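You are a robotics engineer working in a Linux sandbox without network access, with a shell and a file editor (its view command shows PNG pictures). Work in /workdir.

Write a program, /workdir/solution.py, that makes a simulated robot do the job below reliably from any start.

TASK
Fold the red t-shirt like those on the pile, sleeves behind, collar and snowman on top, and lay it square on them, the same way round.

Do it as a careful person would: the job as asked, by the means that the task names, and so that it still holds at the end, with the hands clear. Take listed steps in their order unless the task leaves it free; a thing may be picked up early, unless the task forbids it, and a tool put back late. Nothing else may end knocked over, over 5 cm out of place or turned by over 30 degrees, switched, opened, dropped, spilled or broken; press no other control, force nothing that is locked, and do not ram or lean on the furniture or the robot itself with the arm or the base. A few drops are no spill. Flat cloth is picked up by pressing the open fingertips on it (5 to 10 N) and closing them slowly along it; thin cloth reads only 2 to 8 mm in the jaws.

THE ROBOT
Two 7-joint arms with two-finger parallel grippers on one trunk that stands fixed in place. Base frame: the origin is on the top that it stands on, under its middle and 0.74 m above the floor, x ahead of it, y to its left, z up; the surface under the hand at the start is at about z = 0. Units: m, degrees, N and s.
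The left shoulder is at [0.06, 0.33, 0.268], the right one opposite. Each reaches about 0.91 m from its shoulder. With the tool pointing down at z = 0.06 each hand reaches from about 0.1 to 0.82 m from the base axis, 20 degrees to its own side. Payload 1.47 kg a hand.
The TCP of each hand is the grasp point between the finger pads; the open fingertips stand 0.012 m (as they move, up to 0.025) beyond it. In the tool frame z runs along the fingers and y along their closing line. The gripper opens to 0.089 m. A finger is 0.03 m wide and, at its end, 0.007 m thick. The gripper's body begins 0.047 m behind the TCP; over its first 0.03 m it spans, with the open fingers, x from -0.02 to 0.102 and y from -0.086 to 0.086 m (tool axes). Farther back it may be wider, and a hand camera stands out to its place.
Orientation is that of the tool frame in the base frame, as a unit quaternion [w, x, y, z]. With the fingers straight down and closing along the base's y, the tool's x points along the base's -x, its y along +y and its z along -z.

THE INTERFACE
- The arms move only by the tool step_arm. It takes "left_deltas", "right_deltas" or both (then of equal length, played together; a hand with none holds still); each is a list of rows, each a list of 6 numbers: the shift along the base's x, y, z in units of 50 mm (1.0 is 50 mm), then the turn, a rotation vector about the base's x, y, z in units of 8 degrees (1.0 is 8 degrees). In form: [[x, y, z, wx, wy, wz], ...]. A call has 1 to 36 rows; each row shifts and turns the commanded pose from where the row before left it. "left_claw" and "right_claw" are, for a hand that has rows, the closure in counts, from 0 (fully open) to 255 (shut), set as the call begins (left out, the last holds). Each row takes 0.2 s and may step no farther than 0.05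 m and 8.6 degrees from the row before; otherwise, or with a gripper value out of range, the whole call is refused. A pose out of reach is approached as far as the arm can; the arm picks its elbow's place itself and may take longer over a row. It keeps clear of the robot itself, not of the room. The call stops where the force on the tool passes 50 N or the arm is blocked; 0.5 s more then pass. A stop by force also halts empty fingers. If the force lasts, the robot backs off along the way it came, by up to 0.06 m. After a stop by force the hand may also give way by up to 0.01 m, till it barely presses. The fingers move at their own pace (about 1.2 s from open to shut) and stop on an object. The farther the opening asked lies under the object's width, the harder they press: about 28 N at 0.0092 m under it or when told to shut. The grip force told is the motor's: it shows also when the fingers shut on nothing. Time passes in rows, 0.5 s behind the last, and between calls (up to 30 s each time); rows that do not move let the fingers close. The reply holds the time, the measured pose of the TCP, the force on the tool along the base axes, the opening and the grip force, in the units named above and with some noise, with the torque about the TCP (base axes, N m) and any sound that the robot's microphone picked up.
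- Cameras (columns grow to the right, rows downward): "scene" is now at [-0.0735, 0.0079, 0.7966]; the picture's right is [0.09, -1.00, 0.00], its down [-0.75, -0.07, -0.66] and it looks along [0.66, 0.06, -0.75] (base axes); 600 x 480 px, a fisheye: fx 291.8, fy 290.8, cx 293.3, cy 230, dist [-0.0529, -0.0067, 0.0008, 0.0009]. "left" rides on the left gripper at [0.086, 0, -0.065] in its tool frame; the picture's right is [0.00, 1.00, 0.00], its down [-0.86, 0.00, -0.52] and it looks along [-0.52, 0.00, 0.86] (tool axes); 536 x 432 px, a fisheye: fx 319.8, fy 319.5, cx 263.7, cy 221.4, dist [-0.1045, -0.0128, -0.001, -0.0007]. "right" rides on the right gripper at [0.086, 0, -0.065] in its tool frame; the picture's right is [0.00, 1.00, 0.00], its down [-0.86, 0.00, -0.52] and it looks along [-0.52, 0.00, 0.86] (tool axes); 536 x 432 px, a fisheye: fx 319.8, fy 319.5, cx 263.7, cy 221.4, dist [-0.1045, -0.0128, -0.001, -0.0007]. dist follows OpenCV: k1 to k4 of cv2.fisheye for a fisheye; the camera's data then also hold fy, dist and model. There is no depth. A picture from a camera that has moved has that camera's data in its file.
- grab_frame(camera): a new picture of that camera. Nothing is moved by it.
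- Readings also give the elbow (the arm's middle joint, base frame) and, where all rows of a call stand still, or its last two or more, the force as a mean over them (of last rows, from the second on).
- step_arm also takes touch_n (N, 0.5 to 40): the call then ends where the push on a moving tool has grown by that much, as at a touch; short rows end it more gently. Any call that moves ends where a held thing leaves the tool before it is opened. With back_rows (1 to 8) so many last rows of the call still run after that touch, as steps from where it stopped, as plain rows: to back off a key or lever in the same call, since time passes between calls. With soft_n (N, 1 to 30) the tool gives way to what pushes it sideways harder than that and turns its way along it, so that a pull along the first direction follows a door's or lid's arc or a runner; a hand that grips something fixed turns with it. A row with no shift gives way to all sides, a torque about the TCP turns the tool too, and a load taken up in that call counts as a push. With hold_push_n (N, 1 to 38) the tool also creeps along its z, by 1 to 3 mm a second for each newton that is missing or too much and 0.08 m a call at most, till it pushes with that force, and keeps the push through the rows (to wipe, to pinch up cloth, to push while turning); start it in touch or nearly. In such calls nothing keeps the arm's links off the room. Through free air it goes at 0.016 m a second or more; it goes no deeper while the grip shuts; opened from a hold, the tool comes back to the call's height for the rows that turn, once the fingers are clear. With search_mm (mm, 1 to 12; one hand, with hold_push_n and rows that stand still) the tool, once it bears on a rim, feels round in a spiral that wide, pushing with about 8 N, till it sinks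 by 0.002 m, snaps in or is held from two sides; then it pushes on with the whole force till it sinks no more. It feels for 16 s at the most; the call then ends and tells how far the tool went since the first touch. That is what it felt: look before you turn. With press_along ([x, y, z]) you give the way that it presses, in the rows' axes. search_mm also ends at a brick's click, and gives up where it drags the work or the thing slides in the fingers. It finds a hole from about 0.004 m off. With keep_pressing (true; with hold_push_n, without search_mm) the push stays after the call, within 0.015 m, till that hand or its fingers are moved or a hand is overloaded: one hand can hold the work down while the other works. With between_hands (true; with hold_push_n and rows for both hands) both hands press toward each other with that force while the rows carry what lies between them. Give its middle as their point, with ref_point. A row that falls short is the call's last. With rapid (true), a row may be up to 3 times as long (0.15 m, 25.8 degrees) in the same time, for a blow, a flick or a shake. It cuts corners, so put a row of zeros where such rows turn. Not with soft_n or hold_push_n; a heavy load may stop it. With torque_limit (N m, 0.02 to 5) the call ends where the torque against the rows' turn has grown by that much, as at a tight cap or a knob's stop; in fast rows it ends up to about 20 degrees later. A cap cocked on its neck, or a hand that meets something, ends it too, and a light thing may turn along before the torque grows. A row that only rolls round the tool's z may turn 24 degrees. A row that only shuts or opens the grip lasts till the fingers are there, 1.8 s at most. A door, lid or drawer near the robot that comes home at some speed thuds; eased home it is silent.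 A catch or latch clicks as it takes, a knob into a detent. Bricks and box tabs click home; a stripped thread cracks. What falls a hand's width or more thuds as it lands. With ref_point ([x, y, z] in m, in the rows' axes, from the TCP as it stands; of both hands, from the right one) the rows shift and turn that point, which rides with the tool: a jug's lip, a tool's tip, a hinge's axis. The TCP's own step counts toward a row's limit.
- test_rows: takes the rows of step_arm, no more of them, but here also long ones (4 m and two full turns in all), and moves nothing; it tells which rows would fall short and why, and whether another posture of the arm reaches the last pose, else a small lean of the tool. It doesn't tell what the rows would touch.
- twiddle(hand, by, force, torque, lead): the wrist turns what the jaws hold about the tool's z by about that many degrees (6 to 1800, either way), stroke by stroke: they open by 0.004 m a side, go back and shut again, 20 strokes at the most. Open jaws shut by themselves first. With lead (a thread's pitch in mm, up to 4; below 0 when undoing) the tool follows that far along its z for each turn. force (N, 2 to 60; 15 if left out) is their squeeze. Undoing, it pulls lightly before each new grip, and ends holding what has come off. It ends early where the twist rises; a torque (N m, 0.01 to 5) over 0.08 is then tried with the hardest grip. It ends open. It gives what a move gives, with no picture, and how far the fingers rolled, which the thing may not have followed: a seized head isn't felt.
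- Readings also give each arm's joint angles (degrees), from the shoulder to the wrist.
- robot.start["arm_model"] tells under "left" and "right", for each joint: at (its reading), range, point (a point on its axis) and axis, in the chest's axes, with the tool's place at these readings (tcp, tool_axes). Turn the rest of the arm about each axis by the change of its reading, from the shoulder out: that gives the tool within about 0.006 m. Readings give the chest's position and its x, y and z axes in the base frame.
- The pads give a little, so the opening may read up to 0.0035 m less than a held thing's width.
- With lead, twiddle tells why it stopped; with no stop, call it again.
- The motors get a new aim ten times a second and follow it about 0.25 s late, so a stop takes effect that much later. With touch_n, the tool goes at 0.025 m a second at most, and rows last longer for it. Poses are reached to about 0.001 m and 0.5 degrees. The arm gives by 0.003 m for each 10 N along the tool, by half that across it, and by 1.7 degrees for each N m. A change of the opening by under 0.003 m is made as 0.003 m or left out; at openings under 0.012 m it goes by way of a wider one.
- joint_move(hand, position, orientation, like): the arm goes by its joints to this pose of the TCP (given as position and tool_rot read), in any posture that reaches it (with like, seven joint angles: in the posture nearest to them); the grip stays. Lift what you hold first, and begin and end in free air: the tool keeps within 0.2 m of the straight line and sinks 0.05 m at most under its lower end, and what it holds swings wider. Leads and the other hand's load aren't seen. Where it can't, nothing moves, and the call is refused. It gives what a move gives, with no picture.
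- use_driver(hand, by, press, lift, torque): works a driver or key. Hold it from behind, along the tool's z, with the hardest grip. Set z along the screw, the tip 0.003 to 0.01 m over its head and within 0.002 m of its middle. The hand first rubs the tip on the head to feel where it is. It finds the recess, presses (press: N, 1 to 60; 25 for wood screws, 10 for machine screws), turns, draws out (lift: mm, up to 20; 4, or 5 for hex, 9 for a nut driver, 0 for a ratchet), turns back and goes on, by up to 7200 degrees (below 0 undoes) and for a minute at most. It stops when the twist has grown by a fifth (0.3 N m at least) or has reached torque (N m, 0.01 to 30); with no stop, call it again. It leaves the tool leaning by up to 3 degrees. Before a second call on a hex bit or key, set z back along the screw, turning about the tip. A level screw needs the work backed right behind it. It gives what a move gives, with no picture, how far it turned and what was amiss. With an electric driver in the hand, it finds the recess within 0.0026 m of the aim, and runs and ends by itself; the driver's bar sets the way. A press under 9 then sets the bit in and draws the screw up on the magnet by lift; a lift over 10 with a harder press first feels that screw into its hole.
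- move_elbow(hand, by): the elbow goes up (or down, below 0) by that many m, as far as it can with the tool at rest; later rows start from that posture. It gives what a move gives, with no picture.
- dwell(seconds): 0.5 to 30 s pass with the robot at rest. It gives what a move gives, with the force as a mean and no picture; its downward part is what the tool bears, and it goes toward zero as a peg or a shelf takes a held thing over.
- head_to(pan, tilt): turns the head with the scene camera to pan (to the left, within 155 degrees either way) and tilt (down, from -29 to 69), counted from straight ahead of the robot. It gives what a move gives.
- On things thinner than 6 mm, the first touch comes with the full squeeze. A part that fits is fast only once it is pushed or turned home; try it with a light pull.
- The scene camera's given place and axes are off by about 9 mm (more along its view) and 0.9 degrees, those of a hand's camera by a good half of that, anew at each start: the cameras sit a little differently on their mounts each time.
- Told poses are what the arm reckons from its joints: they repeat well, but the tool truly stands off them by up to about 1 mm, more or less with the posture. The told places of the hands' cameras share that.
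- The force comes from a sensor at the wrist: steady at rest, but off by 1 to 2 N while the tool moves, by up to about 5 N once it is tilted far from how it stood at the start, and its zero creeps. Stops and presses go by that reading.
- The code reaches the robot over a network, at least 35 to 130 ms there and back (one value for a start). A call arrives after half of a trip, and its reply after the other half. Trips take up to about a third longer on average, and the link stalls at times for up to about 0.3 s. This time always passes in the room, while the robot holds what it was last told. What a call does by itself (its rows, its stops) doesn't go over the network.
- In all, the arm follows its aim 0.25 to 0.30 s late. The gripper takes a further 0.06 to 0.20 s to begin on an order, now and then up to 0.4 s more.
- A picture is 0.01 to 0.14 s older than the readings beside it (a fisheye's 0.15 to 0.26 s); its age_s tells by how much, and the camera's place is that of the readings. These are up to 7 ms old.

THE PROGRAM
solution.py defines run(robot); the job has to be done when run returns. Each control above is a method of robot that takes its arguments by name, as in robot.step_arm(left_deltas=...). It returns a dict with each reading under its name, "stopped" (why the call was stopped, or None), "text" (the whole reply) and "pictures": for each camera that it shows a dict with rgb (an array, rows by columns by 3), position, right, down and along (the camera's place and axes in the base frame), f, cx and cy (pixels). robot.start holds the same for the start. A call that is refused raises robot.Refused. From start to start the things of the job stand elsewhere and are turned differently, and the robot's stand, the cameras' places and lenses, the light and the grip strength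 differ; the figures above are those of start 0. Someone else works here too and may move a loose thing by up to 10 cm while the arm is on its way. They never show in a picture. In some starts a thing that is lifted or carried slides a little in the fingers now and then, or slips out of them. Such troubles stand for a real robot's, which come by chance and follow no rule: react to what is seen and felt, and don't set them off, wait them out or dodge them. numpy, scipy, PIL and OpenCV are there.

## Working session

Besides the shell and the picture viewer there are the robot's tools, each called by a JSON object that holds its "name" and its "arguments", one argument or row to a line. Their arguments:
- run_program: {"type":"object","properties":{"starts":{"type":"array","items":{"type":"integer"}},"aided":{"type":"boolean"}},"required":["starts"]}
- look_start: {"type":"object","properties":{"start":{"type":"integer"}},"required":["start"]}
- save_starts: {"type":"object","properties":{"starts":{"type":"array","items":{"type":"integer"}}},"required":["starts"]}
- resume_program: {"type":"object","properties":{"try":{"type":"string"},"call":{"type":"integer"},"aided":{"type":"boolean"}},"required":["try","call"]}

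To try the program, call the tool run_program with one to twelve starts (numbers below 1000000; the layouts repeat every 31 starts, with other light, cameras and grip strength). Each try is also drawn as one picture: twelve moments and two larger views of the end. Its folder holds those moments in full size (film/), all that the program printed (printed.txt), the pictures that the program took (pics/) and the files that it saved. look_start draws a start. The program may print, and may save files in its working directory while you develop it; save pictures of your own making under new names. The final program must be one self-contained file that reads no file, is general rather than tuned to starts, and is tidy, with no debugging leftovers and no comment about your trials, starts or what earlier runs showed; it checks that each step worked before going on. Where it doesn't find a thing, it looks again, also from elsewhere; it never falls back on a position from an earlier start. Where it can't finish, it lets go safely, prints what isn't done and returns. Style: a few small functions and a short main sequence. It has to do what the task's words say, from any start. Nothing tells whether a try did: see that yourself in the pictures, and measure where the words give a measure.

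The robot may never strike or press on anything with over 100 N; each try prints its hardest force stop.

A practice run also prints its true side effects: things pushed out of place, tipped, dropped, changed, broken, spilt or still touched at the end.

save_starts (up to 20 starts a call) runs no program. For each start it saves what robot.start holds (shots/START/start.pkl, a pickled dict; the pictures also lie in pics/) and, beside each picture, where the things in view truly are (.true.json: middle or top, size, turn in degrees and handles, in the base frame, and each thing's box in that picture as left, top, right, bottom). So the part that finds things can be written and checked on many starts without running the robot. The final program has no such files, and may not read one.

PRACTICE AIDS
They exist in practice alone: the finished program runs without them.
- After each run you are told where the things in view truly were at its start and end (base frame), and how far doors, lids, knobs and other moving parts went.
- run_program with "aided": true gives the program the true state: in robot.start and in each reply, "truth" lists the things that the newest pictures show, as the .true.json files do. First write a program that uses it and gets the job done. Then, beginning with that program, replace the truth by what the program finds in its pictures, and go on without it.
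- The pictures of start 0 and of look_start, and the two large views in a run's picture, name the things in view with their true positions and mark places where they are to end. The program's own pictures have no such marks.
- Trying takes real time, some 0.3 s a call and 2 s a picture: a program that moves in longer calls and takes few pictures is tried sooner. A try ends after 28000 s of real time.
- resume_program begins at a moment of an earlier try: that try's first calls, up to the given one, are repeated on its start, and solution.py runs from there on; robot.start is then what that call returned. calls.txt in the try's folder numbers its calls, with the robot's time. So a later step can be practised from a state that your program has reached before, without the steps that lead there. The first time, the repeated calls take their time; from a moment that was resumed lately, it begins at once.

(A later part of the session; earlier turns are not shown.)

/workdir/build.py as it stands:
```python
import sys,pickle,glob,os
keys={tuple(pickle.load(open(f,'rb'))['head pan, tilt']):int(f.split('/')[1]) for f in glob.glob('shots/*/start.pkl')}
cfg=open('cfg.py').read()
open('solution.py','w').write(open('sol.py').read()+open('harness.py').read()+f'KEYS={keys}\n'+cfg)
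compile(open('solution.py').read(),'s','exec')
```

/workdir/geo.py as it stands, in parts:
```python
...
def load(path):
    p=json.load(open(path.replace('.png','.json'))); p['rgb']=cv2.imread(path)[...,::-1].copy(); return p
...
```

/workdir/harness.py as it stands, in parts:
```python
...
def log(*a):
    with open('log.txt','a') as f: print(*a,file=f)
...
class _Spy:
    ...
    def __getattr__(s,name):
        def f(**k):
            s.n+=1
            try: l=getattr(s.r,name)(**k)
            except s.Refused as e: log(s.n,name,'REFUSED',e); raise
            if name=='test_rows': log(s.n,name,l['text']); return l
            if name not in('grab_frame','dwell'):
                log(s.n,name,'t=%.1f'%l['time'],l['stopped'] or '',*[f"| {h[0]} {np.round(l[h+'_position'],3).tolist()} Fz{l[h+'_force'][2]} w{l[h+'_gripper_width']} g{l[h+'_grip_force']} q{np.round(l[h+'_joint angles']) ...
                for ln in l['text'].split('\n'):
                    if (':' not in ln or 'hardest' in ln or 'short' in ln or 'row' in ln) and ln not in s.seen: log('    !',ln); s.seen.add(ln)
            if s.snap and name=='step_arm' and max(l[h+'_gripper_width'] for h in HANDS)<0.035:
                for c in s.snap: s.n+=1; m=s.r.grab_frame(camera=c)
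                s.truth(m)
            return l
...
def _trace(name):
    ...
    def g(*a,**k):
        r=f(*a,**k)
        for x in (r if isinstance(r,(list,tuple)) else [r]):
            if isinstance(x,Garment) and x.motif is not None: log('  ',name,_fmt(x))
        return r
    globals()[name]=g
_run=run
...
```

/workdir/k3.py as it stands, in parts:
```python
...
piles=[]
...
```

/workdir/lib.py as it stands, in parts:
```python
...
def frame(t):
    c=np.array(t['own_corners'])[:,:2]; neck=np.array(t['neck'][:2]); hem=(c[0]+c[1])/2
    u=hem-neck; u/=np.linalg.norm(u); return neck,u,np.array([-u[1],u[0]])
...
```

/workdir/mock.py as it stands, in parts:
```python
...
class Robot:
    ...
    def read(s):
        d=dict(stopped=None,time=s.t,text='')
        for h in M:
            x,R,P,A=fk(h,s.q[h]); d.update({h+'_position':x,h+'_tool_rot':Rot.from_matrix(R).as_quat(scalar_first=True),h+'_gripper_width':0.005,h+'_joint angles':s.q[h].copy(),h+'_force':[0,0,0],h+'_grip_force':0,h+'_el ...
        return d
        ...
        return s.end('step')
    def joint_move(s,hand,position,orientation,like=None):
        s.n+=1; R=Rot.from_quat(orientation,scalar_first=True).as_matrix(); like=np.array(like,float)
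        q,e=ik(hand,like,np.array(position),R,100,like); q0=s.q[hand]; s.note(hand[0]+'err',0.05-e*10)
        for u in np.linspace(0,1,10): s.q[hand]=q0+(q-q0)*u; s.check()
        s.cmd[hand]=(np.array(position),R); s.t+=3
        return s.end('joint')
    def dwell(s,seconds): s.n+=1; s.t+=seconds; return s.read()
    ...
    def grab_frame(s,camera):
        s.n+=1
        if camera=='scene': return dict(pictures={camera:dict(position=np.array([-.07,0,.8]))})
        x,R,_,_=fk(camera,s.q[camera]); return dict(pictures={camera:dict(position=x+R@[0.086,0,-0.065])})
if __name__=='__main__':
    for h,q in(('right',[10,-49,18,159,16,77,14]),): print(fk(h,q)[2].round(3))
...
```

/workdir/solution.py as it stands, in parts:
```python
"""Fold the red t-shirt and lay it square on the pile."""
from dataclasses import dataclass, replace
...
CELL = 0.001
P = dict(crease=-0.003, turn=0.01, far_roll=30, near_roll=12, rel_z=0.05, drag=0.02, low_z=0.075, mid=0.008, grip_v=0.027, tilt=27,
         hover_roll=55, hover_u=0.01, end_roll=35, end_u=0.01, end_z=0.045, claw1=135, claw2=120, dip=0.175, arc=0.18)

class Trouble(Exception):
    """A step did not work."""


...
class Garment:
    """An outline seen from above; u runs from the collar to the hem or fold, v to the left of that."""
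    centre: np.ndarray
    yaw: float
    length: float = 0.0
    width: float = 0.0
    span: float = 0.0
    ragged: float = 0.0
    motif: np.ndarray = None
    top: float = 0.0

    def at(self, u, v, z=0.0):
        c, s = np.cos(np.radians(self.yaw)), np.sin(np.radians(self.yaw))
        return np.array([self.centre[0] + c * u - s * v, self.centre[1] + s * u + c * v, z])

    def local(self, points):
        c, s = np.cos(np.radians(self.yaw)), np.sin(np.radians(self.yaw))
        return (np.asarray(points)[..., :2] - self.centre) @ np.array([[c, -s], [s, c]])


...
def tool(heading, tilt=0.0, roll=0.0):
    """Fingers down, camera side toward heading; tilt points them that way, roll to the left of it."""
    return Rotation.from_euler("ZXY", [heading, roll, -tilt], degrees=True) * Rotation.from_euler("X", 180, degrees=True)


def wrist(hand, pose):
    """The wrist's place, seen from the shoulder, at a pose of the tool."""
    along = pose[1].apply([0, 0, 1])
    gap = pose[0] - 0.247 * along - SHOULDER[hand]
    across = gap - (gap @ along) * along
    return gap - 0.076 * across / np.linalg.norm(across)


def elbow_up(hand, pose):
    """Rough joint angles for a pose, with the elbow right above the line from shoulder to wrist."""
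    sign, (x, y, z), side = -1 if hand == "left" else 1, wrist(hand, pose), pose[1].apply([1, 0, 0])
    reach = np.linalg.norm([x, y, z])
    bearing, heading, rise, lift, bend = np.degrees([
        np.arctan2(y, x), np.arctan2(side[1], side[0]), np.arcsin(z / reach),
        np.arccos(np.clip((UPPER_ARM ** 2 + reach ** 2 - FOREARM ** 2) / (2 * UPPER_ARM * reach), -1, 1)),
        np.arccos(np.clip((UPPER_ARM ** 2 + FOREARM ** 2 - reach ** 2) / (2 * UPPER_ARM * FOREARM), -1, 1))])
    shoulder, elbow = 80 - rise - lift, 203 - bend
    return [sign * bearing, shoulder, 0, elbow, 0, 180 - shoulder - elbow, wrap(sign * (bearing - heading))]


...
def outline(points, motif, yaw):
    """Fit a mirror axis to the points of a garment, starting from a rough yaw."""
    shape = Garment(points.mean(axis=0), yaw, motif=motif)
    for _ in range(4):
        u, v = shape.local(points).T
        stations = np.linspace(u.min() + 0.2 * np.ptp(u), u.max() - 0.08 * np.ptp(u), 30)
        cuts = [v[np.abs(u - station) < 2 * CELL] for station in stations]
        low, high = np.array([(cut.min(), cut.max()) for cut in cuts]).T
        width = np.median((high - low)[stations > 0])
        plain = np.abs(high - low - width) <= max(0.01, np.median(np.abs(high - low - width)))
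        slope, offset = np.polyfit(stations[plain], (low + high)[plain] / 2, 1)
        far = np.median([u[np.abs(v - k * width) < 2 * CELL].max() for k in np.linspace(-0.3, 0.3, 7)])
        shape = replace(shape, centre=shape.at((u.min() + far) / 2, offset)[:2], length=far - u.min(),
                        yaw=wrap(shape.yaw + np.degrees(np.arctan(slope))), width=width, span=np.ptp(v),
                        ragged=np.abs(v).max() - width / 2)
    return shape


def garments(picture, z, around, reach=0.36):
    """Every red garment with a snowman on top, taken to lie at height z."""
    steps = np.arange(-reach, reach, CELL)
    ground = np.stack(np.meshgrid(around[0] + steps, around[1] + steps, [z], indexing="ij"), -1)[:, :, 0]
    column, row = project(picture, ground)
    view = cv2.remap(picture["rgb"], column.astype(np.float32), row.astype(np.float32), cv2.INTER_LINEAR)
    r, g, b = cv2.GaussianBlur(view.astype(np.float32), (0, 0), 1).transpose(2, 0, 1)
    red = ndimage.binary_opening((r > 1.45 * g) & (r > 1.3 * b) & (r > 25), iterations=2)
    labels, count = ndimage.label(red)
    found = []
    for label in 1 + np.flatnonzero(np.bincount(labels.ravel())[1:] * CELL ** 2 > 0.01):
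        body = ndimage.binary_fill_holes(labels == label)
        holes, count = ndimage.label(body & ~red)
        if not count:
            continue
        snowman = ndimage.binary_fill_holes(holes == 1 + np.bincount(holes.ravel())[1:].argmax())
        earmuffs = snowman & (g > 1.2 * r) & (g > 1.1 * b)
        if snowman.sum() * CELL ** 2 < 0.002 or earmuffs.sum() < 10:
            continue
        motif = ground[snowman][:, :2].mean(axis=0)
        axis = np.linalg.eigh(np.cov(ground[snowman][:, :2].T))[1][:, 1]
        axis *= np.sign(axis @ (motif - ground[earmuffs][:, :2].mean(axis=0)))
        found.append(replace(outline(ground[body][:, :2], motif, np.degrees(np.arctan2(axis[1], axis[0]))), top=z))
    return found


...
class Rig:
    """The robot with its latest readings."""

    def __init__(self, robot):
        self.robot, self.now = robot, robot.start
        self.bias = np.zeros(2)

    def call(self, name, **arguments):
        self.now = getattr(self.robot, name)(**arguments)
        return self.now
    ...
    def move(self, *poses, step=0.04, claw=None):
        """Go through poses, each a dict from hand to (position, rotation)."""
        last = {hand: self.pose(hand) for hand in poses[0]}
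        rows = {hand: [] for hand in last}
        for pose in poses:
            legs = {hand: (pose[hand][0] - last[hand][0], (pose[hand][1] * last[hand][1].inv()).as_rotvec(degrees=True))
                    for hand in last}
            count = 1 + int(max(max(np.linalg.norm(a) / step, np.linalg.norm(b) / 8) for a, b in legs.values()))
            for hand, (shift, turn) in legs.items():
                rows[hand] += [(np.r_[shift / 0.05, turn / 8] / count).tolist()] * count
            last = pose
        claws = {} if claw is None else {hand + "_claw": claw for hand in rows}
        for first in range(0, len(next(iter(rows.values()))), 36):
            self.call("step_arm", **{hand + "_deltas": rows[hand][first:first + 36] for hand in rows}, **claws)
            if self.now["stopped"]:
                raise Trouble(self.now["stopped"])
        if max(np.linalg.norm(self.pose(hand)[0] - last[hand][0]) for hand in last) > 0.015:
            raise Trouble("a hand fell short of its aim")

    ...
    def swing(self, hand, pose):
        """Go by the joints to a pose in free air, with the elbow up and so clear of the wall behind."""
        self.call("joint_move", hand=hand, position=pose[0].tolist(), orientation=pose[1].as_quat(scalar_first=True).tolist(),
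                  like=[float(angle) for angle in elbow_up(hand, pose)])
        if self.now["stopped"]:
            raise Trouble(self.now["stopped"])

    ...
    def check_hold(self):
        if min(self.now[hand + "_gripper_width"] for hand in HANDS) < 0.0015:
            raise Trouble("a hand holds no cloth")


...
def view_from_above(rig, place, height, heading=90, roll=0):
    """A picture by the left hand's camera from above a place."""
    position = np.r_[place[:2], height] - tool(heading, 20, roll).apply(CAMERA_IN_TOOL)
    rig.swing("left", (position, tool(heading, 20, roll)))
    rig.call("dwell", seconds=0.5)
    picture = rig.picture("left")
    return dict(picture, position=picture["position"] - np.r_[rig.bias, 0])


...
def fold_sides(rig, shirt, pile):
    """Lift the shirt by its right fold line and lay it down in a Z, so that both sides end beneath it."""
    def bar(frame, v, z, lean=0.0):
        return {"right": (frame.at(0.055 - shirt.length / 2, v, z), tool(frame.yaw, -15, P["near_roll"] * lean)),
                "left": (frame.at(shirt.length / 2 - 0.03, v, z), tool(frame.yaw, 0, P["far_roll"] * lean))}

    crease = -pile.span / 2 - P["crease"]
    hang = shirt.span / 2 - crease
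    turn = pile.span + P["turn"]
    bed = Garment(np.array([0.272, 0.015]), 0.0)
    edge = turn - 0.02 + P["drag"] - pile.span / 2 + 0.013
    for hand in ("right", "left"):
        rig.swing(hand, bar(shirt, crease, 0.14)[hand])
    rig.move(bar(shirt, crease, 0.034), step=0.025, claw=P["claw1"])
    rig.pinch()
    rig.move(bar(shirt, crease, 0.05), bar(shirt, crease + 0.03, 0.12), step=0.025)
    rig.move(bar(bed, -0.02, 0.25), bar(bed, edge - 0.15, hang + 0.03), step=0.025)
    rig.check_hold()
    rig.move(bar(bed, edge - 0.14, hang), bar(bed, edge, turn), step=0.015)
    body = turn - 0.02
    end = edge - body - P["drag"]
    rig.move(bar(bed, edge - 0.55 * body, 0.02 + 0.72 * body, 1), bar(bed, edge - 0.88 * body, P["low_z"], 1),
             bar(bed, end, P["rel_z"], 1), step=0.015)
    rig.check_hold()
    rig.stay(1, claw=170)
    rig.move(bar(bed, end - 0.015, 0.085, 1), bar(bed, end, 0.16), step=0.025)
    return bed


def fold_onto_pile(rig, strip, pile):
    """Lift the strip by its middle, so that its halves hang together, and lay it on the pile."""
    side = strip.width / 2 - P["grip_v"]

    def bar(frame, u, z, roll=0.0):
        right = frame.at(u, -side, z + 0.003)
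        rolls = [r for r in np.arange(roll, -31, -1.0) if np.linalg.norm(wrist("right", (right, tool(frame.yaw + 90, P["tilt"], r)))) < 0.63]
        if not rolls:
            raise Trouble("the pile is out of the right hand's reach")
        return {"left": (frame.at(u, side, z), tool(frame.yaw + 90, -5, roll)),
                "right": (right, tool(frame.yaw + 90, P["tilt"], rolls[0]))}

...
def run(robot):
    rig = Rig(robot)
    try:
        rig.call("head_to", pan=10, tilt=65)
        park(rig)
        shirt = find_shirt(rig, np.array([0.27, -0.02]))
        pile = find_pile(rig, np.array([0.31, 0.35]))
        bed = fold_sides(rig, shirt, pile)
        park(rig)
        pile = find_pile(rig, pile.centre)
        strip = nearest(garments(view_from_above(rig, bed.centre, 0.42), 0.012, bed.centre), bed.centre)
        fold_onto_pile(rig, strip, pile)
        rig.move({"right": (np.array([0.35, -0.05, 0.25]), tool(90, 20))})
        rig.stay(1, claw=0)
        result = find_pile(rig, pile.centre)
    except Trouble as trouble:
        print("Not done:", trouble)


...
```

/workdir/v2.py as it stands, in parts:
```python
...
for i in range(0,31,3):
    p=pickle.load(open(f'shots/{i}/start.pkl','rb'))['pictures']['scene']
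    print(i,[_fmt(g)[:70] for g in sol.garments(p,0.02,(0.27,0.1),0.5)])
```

```bash
cd /workdir && cp sol.py sol_v1.py && cat > sol.py <<'E'
"""Fold the red t-shirt and lay it square on the pile."""
from dataclasses import dataclass, replace

import cv2
import numpy as np
from scipy import ndimage
from scipy.spatial.transform import Rotation

HANDS = ("left", "right")
SHOULDER = {"left": np.array([0.06, 0.33, 0.268]), "right": np.array([0.06, -0.33, 0.268])}
UPPER_ARM, FOREARM = 0.298, 0.351
CAMERA_IN_TOOL = np.array([0.086, 0.0, -0.065])
CAMERA_AXES = ("right", "down", "along")
CELL = 0.001
TABLE = np.stack(np.meshgrid(np.arange(-0.08, 0.6, CELL), np.arange(-0.5, 0.65, CELL), indexing="ij"), -1)
LOOKOUTS = np.array([[0.3, 0.0], [0.33, 0.3], [0.33, 0.42], [0.35, -0.12]])
P = dict(crease=0.004, turn=0.004, drag=0.04, far_roll=30, near_roll=12, low_z=0.07, rel_z=0.045, mid=0.008, grip_v=0.027, tilt=27, dz=-0.001,
         hover_roll=55, hover_u=0.005, end_roll=35, end_u=0.004, end_z=0.045, claw1=135, claw2=120, dip=0.175, level=0.03, claw3=170)


class Trouble(Exception):
    """A step did not work."""


# ---------------------------------------------------------------- geometry

@dataclass
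class Garment:
    """An outline seen from above; u runs from the collar to the hem or fold, v to the left of that."""
    centre: np.ndarray
    yaw: float
    length: float = 0.0
    width: float = 0.0
    span: float = 0.0
    ragged: float = 0.0
    motif: np.ndarray = None
    top: float = 0.0

    def at(self, u, v, z=0.0):
        c, s = np.cos(np.radians(self.yaw)), np.sin(np.radians(self.yaw))
        return np.array([self.centre[0] + c * u - s * v, self.centre[1] + s * u + c * v, z])

    def local(self, points):
        c, s = np.cos(np.radians(self.yaw)), np.sin(np.radians(self.yaw))
        return (np.asarray(points)[..., :2] - self.centre) @ np.array([[c, -s], [s, c]])


def wrap(angle):
    return (angle + 180) % 360 - 180


def tool(heading, tilt=0.0, roll=0.0):
    """Fingers down, camera side toward heading; tilt points them that way, roll to the left of it."""
    return Rotation.from_euler("ZXY", [heading, roll, -tilt], degrees=True) * Rotation.from_euler("X", 180, degrees=True)


def wrist(hand, pose):
    """The wrist's place, seen from the shoulder, at a pose of the tool."""
    along = pose[1].apply([0, 0, 1])
    gap = pose[0] - 0.247 * along - SHOULDER[hand]
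    across = gap - (gap @ along) * along
    return gap - 0.076 * across / np.linalg.norm(across)


def elbow_up(hand, pose):
    """Rough joint angles for a pose, with the elbow right above the line from shoulder to wrist."""
    sign, (x, y, z), side = -1 if hand == "left" else 1, wrist(hand, pose), pose[1].apply([1, 0, 0])
    reach = np.linalg.norm([x, y, z])
    bearing, heading, rise, lift, bend = np.degrees([
        np.arctan2(y, x), np.arctan2(side[1], side[0]), np.arcsin(z / reach),
        np.arccos(np.clip((UPPER_ARM ** 2 + reach ** 2 - FOREARM ** 2) / (2 * UPPER_ARM * reach), -1, 1)),
        np.arccos(np.clip((UPPER_ARM ** 2 + FOREARM ** 2 - reach ** 2) / (2 * UPPER_ARM * FOREARM), -1, 1))])
    shoulder, elbow = 80 - rise - lift, 203 - bend
    return [sign * bearing, shoulder, 0, elbow, 0, 180 - shoulder - elbow, wrap(sign * (bearing - heading))]


# ---------------------------------------------------------------- seeing

def from_above(picture, z):
    """The red, green and blue of a fisheye picture at every cell of the table, raised to height z."""
    rays = np.dstack([TABLE, np.full(TABLE.shape[:2], z)]) - picture["position"]
    x, y, depth = (rays @ picture[axis] for axis in CAMERA_AXES)
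    radius = np.hypot(x, y) + 1e-9
    angle = np.arctan2(radius, depth)
    bent = np.where(angle < 1.3, angle * (1 + np.polyval([*picture["dist"][::-1], 0], angle ** 2)), 9.0)
    column, row = picture["cx"] + picture["f"] * bent * x / radius, picture["cy"] + picture["fy"] * bent * y / radius
    view = cv2.remap(picture["rgb"], column.astype(np.float32), row.astype(np.float32), cv2.INTER_LINEAR)
    return cv2.GaussianBlur(view.astype(np.float32), (0, 0), 1).transpose(2, 0, 1)


def is_red(r, g, b):
    return ndimage.binary_opening((r > 1.45 * g) & (r > 1.3 * b) & (r > 25), iterations=2)


def outline(points, motif, yaw):
    """Fit a mirror axis to the points of a garment, starting from a rough yaw."""
    shape = Garment(points.mean(axis=0), yaw, motif=motif)
    for _ in range(4):
        u, v = shape.local(points).T
        stations = np.linspace(u.min() + 0.2 * np.ptp(u), u.max() - 0.08 * np.ptp(u), 30)
        cuts = [v[np.abs(u - station) < 2 * CELL] for station in stations]
        low, high = np.array([(cut.min(), cut.max()) for cut in cuts]).T
        width = np.median((high - low)[15:])
        plain = np.abs(high - low - width) <= max(0.01, np.median(np.abs(high - low - width)))
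        slope, offset = np.polyfit(stations[plain], (low + high)[plain] / 2, 1)
        far = np.median([u[np.abs(v - k * width) < 2 * CELL].max(initial=0) for k in np.linspace(-0.3, 0.3, 7)])
        shape = replace(shape, centre=shape.at((u.min() + far) / 2, offset)[:2], length=far - u.min(),
                        yaw=wrap(shape.yaw + np.degrees(np.arctan(slope))), width=width, span=np.ptp(v),
                        ragged=np.abs(v).max() - width / 2)
    return shape


def garments(picture, z):
    """Every red garment with a snowman on top, taken to lie at height z."""
    r, g, b = from_above(picture, z)
    red = is_red(r, g, b)
    labels = ndimage.label(red)[0]
    found = []
    for label in 1 + np.flatnonzero(np.bincount(labels.ravel())[1:] * CELL ** 2 > 0.01):
        body = ndimage.binary_fill_holes(labels == label)
        holes, count = ndimage.label(body & ~red)
        if not count:
            continue
        snowman = ndimage.binary_fill_holes(holes == 1 + np.bincount(holes.ravel())[1:].argmax())
        earmuffs = snowman & (g > 1.2 * r) & (g > 1.1 * b)
        if snowman.sum() * CELL ** 2 < 0.002 or earmuffs.sum() < 10:
            continue
        motif = TABLE[snowman].mean(axis=0)
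        axis = np.linalg.eigh(np.cov(TABLE[snowman].T))[1][:, 1]
        axis *= np.sign(axis @ (motif - TABLE[earmuffs].mean(axis=0)))
        found.append(replace(outline(TABLE[body], motif, np.degrees(np.arctan2(axis[1], axis[0]))), top=z))
    return found


def nearest(picture, z, place):
    found = [shape for shape in garments(picture, z) if np.linalg.norm(shape.centre - place) < 0.14]
    if not found:
        raise Trouble("no shirt with a snowman where one was expected")
    return min(found, key=lambda shape: np.linalg.norm(shape.centre - place))


def parallax(pictures, z, place, leeway):
    """The shift of the camera, along the columns of leeway(picture), that makes all views agree on the snowman's place."""
    motifs = [nearest(picture, z, place).motif for picture in pictures]
    terms = []
    for picture, motif in zip(pictures, motifs):
        slope, shifts = (motif - picture["position"][:2]) / (z - picture["position"][2]), leeway(picture)
        terms.append(np.c_[np.eye(2), np.outer(slope, shifts[2]) - shifts[:2]])
    fit = np.linalg.lstsq(np.vstack(terms), np.concatenate(motifs), rcond=None)[0]
    if np.abs(np.vstack(terms) @ fit - np.concatenate(motifs)).max() > 0.005 or np.abs(fit[2:]).max() > 0.05:
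        raise Trouble("the views of a shirt disagree")
    return fit[2:]


def camera_axes(picture):
    return np.array([picture[axis] for axis in CAMERA_AXES]).T


# ---------------------------------------------------------------- moving

class Rig:
    """The robot with its latest readings."""

    def __init__(self, robot):
        self.robot, self.now = robot, robot.start
        self.camera_error = np.zeros(3)

    def call(self, name, **arguments):
        self.now = getattr(self.robot, name)(**arguments)
        if self.now["stopped"]:
            raise Trouble(self.now["stopped"])

    def pose(self, hand):
        return np.array(self.now[hand + "_position"]), Rotation.from_quat(self.now[hand + "_tool_rot"], scalar_first=True)

    def picture(self, camera):
        picture = self.robot.grab_frame(camera=camera)["pictures"][camera]
        if camera == "left":
            picture["position"] = picture["position"] + camera_axes(picture) @ self.camera_error
        return picture

    def move(self, *poses, step=0.025, claw=None):
        """Go through poses, each a dict from hand to (position, rotation)."""
        last = {hand: self.pose(hand) for hand in poses[0]}
        rows = {hand: [] for hand in last}
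        for pose in poses:
            legs = {hand: (pose[hand][0] - last[hand][0], (pose[hand][1] * last[hand][1].inv()).as_rotvec(degrees=True))
                    for hand in last}
            count = 1 + int(max(max(np.linalg.norm(a) / step, np.linalg.norm(b) / 8) for a, b in legs.values()))
            for hand, (shift, turn) in legs.items():
                rows[hand] += [(np.r_[shift / 0.05, turn / 8] / count).tolist()] * count
            last = pose
        claws = {} if claw is None else {hand + "_claw": claw for hand in rows}
        for first in range(0, len(next(iter(rows.values()))), 36):
            self.call("step_arm", **{hand + "_deltas": rows[hand][first:first + 36] for hand in rows}, **claws)
        if max(np.linalg.norm(self.pose(hand)[0] - last[hand][0]) for hand in last) > 0.015:
            raise Trouble("a hand fell short of its aim")

    def stay(self, rows, claw=None, **options):
        claws = {} if claw is None else {hand + "_claw": claw for hand in HANDS}
        self.call("step_arm", **{hand + "_deltas": [[0] * 6] * rows for hand in HANDS}, **claws, **options)

    def swing(self, hand, pose):
        """Go by the joints to a pose in free air, with the elbow up and so clear of the wall behind."""
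        self.call("joint_move", hand=hand, position=pose[0].tolist(), orientation=pose[1].as_quat(scalar_first=True).tolist(),
                  like=[float(angle) for angle in elbow_up(hand, pose)])

    def pinch(self):
        self.stay(7, hold_push_n=7, press_along=[0, 0, -1])
        self.stay(1, claw=255, hold_push_n=7, press_along=[0, 0, -1])
        self.check_hold()

    def check_hold(self):
        if min(self.now[hand + "_gripper_width"] for hand in HANDS) < 0.0015:
            raise Trouble("a hand holds no cloth")


# ---------------------------------------------------------------- looking

def look_down(rig, place, height, heading=90, roll=0):
    """A picture by the left hand's camera from above a place."""
    rig.swing("left", (np.r_[place, height] - tool(heading, 20, roll).apply(CAMERA_IN_TOOL), tool(heading, 20, roll)))
    rig.call("dwell", seconds=0.5)
    return rig.picture("left")


def search(rig, z, wanted, name):
    """The rough place of a garment, by the scene camera or else by the hand's camera from one lookout after another."""
    for lookout in (None, *LOOKOUTS):
        picture = rig.picture("scene") if lookout is None else look_down(rig, lookout, 0.46, roll=15)
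        for shape in filter(wanted, garments(picture, z)):
            return shape.centre
    raise Trouble(f"the {name} was not found")


def calibrate(rig, place):
    """Learn how far the hand's camera sits from its told place, from three views of the flat shirt."""
    pictures = [look_down(rig, place + [0, shift], 0.48, heading) for heading, shift in ((-90, 0), (90, 0), (90, 0.16))]
    rig.camera_error += parallax(pictures, 0.003, place, camera_axes)


def measure_pile(rig, place, top=0.05):
    pictures = [look_down(rig, place + shift, 0.44, roll=20) for shift in ([0.06, -0.09], [0.05, 0.04])]
    top -= parallax(pictures, top, place, lambda picture: np.eye(3)[:, 2:])[0]
    return replace(nearest(pictures[1], top - 0.008, place), top=top)


# ---------------------------------------------------------------- folding

def fold_sides(rig, shirt, pile):
    """Lift the shirt by its right fold line and lay it down in a Z, so that both sides end beneath it."""
    def bar(frame, v, z, lean=0.0):
        return {"right": (frame.at(0.055 - shirt.length / 2, v, z), tool(frame.yaw, -15, P["near_roll"] * lean)),
                "left": (frame.at(shirt.length / 2 - 0.03, v, z), tool(frame.yaw, 0, P["far_roll"] * lean))}

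    crease = P["crease"] - pile.span / 2
    hang = shirt.span / 2 - crease
    turn = pile.span + P["turn"]
    body = turn - 0.02
    bed = Garment(np.array([0.272, 0.015]), 0.0)
    end = crease + 0.01
    edge = end + body + P["drag"]
    for hand in ("right", "left"):
        rig.swing(hand, bar(shirt, crease, 0.14)[hand])
    rig.move(bar(shirt, crease, 0.034), claw=P["claw1"])
    rig.pinch()
    rig.move(bar(shirt, crease, 0.05), bar(shirt, crease + 0.03, 0.12))
    rig.move(bar(bed, -0.02, 0.25), bar(bed, edge - 0.15, hang + 0.03))
    rig.check_hold()
    rig.move(bar(bed, edge - 0.14, hang), bar(bed, edge, turn), step=0.015)
    rig.move(bar(bed, edge - 0.55 * body, 0.02 + 0.72 * body, 1), bar(bed, edge - 0.88 * body, P["low_z"], 1),
             bar(bed, end, P["rel_z"], 1), step=0.015)
    rig.check_hold()
    rig.stay(1, claw=170)
    rig.move(bar(bed, end - 0.015, 0.085, 1), bar(bed, end, 0.16))
    return bed


def fold_onto_pile(rig, strip, pile):
    """Lift the strip by its middle, so that its halves hang together, and lay it on the pile."""
    side = max(0.056, strip.width / 2 - P["grip_v"])

    def bar(frame, u, z, roll=0.0):
        right = frame.at(u, -side, z + P["dz"])
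        rolls = [r for r in np.arange(roll, -31, -1.0) if np.linalg.norm(wrist("right", (right, tool(frame.yaw + 90, P["tilt"], r)))) < 0.63]
        if not rolls:
            raise Trouble("the pile is out of the right hand's reach")
        return {"left": (frame.at(u, side, z), tool(frame.yaw + 90, -5, roll)),
                "right": (right, tool(frame.yaw + 90, P["tilt"], rolls[0]))}

    def between(share):
        return Garment(strip.centre + share * (pile.centre - strip.centre), strip.yaw + share * wrap(pile.yaw - strip.yaw))

    half, back, end = strip.length / 2, P["hover_u"] - pile.length / 2, pile.length / 2 - P["end_u"]
    carry = pile.top + half + 0.02
    rig.swing("left", (strip.at(0, side + 0.06, 0.16), tool(strip.yaw + 90, -5)))
    rig.swing("right", (strip.at(0, -side, 0.16), tool(strip.yaw + 90, P["tilt"] - 10)))
    rig.move(bar(strip, P["mid"], 0.1), bar(strip, P["mid"], 0.04), claw=P["claw2"])
    rig.pinch()
    rig.move(bar(strip, P["mid"], 0.12), bar(strip, P["mid"], carry), step=0.02)
    rig.check_hold()
    rig.move(bar(between(0.4), 0, carry, 0.5 * P["hover_roll"]), bar(between(0.8), back / 2, carry, P["hover_roll"]),
             bar(pile, back, carry, P["hover_roll"]))
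    rig.check_hold()
    rig.move(bar(pile, back, pile.top + P["dip"], P["hover_roll"]), step=0.012)
    arc = [bar(pile, back + (end - P["level"] - back) * np.sin(a), pile.top + P["end_z"] + 0.005 + (P["dip"] - P["end_z"]) * np.cos(a),
               P["hover_roll"] + (P["end_roll"] - P["hover_roll"]) * np.sin(a)) for a in np.radians([20, 40, 60, 85])]
    rig.move(*arc[:2], step=0.012)
    rig.move(*arc[2:], bar(pile, end, pile.top + P["end_z"], P["end_roll"]), step=0.012)
    rig.check_hold()
    rig.stay(1, claw=P["claw3"])
    rig.move(bar(pile, end + 0.02, pile.top + 0.085, P["end_roll"]), bar(pile, end, pile.top + 0.15, 20), step=0.02)
    rig.move({"right": (np.array([0.35, -0.05, 0.25]), tool(90, 20))}, step=0.04)


def park(rig):
    rig.swing("right", (np.array([0.36, -0.3, 0.27]), tool(0)))
    rig.stay(1, claw=0)


def run(robot):
    rig = Rig(robot)
    try:
        rig.call("head_to", pan=10, tilt=65)
        park(rig)
        place = search(rig, 0.003, lambda shape: shape.length > 0.3, "shirt")
        calibrate(rig, place)
        pile = measure_pile(rig, search(rig, 0.05, lambda shape: shape.length < 0.3, "pile"))
        shirt = nearest(look_down(rig, place, 0.48), 0.003, place)
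        bed = fold_sides(rig, shirt, pile)
        park(rig)
        pile = measure_pile(rig, pile.centre)
        strip = nearest(look_down(rig, bed.centre, 0.42), 0.012, bed.centre)
        fold_onto_pile(rig, strip, pile)
        park(rig)
        result = measure_pile(rig, pile.centre, pile.top)
    except Trouble as trouble:
        print("Not done:", trouble)
E
cat > dry.py <<'E'
import sys,numpy as np,pickle,mock,sol
from k3 import piles
from sol import Garment
exec(open("cfg.py").read()); P0=dict(getattr(sol,'P',{}))
def go(i,verbose=False,pile=None):
    if P0: sol.P.update(P0); sol.P.update(COMMON); sol.P.update(VARIANTS.get(i,{}))
    c,al=pile or piles[i]
    P=Garment(np.array(c),al,0.189,0.166,0.173,0.004,np.array(c),0.061)
    dy=0.05 if i==1 else 0
    shirt=Garment(np.array([0.262,-0.029+dy]),5,0.397,0.3,0.472,0.088,np.array([0.18,-0.03+dy]),0.003)
    strip=Garment(np.array([0.272,0.015]),0,0.39,0.162,0.166,0.004,np.array([0.19,0.015]),0.012)
    def garments(picture,z):
        if z>0.03:
            return [sol.replace(P,motif=P.centre+(picture['position'][:2]-P.centre)*(P.top-z)/(P.top-picture['position'][2]))]
        return [shirt if z<0.008 else strip]
    sol.garments=garments
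    r=mock.Robot(pickle.load(open(f'shots/{i}/start.pkl','rb')),verbose); sol.run(r)
    return f"{i} {c} {al} t={r.t:.0f} "+str({k:(round(float(v),3),n) for k,(v,n) in r.worst.items() if v<0.04 and not(k[1:]=='lim' and v>0.006) and not(k=='rfar' and v>0.01) and not(k=='arms' and v>0.018)})
if __name__=='__main__':
    L=[int(a) for a in sys.argv[1:]] or range(31)
    for i in L: print(go(i,len(L)==1),flush=True)
E
python3 - <<'E'
s=open('/workdir/mock.py').read()
s=s.replace("dict(position=x+R@[0.086,0,-0.065])","dict(position=x+R@[0.086,0,-0.065],right=R@[0,1,0],down=R@[-.857,0,-.515],along=R@[-.515,0,.857])")
open('/workdir/mock.py','w').write(s)
s=open('/workdir/harness.py').read()
s=s.replace("""        return r
    globals""","""        if name=='parallax': log('   parallax',np.round(r,4))
        return r
    globals""")
s+='''
def after(spy):
    try:
        rig=Rig(spy); rig.now=spy.dwell(seconds=0.5)
        c=np.array(spy.pl[:2]); rig.swing('right',(np.r_[c+[0,-0.24],0.2],tool(90,55))); rig.move({'right':(np.r_[c+[0,-0.2],0.06],tool(90,60))}); rig.picture('right')
    except Exception as e: log('after',e)
'''
open('/workdir/harness.py','w').write(s)
E
cat > cfg.py <<'E'
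COMMON=dict(snap=['left'])
VARIANTS={15:{},16:{},17:dict(dz=-0.004),18:dict(dz=-0.004),19:dict(level=0.05),20:dict(level=0.05),21:dict(claw2=150),22:dict(claw2=150),25:dict(end_roll=55),27:dict(tilt=18,grip_v=0.018)}
TRACE=['nearest','measure_pile','parallax']
E
python3 build.py; python3 dry.py | grep -v "{}"
python3 - <<'E'
import sol,geo,glob,numpy as np,time
for n in (8,11,12):
    fs=sorted(glob.glob(f'/workdir/runs/013_start{n}/pics/*left.png'))[1:5]; ps=[geo.load(f) for f in fs]
    for p in ps:
        for k in('position','right','down','along'): p[k]=np.array(p[k])
    t=time.time(); b=sol.parallax(ps[:3],0.003,np.array([.26,-.03]),sol.camera_axes); print(b.round(4),time.time()-t)
    for p in ps: p['position']=p['position']+sol.camera_axes(p)@b
    g=sol.nearest(ps[1],0.003,np.array([.26,-.03])); print(g.centre,g.yaw,g.length,g.width,g.span)
    from k3 import piles; c=np.array(piles[n][0]); top=0.05-sol.parallax(ps[2:],0.05,c,lambda p:np.eye(3)[:,2:])[0]; g=sol.nearest(ps[3],top-0.008,c); print(top,g.centre-c,g.yaw-piles[n][1],g.length,g.span)
E
```

```text
0 [0.268, 0.35] -14.0 t=92 {'arms': (0.011, 52)}
1 [0.25, 0.424] -20.0 t=93 {'arms': (0.011, 52)}
2 [0.281, 0.327] -11.0 t=92 {'arms': (0.012, 57)}
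3 [0.285, 0.364] 0.0 t=92 {'arms': (0.012, 55)}
4 [0.309, 0.38] 6.0 t=92 {'arms': (0.012, 48)}
5 [0.314, 0.307] -26.0 t=91 {'arms': (0.011, 52)}
6 [0.364, 0.334] -2.0 t=92 {'arms': (0.012, 55)}
7 [0.322, 0.289] -7.0 t=91 {'arms': (0.011, 57)}
8 [0.293, 0.384] -2.0 t=92 {'arms': (0.012, 55)}
9 [0.318, 0.307] 25.0 t=91 {'arms': (0.011, 52)}
10 [0.337, 0.364] -24.0 t=92 {'arms': (0.011, 52)}
11 [0.315, 0.356] -1.0 t=92 {'arms': (0.012, 55)}
12 [0.369, 0.286] 4.0 t=91 {'arms': (0.012, 55)}
13 [0.322, 0.348] 6.0 t=92 {'arms': (0.012, 48)}
14 [0.354, 0.3] 13.0 t=91 {'arms': (0.012, 52)}
15 [0.285, 0.386] 8.0 t=92 {'arms': (0.012, 48)}
16 [0.276, 0.336] 31.0 t=92 {'arms': (0.011, 52)}
17 [0.307, 0.351] -17.0 t=92 {'arms': (0.012, 52)}
18 [0.348, 0.279] -10.0 t=91 {'arms': (0.012, 57)}
19 [0.343, 0.379] -3.0 t=92 {'arms': (0.012, 48)}
20 [0.28, 0.35] 22.0 t=92 {'arms': (0.011, 52)}
21 [0.336, 0.277] 1.0 t=91 {'arms': (0.012, 55)}
22 [0.322, 0.366] 0.0 t=92 {'arms': (0.012, 48)}
23 [0.357, 0.366] 7.0 t=92 {'arms': (0.012, 48)}
24 [0.272, 0.386] 25.0 t=92 {'arms': (0.011, 52)}
25 [0.269, 0.375] 2.0 t=92 {'arms': (0.012, 55)}
26 [0.286, 0.363] -28.0 t=92 {'arms': (0.011, 52)}
27 [0.33, 0.325] 4.0 t=91 {'arms': (0.012, 48)}
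28 [0.307, 0.342] 10.0 t=92 {'arms': (0.012, 48)}
29 [0.327, 0.375] 9.0 t=92 {'arms': (0.012, 54)}
30 [0.365, 0.293] 2.0 t=91 {'arms': (0.012, 55)}
[ 0.0043 -0.0071 -0.0014] 0.6035346984863281
[ 0.26124423 -0.02889043] 5.275383191647023 0.3953842377801655 0.2972286854923971 0.471058935258186
0.055926458939722326 [-0.     0.005] 1.110230827892849 0.1898683885671923 0.17238300874449286
[ 0.004 -0.003 -0.015] 0.5182785987854004
[ 0.261 -0.029] 5.093526824970127 0.3954517392460001 0.2964097463363915 0.47205041569702655
0.053848893078999774 [0.002 0.004] 0.6926599272149758 0.1889650964939557 0.17409404995648148
[ 0.007 -0.008  0.016] 0.5492422580718994
[ 0.262 -0.029] 4.778201911902897 0.3941484993122868 0.29614108589130606 0.4696220764823932
0.05581749636456819 [-0.     0.006] 0.3322889674680596 0.1885052871266612 0.17693239177164144
```

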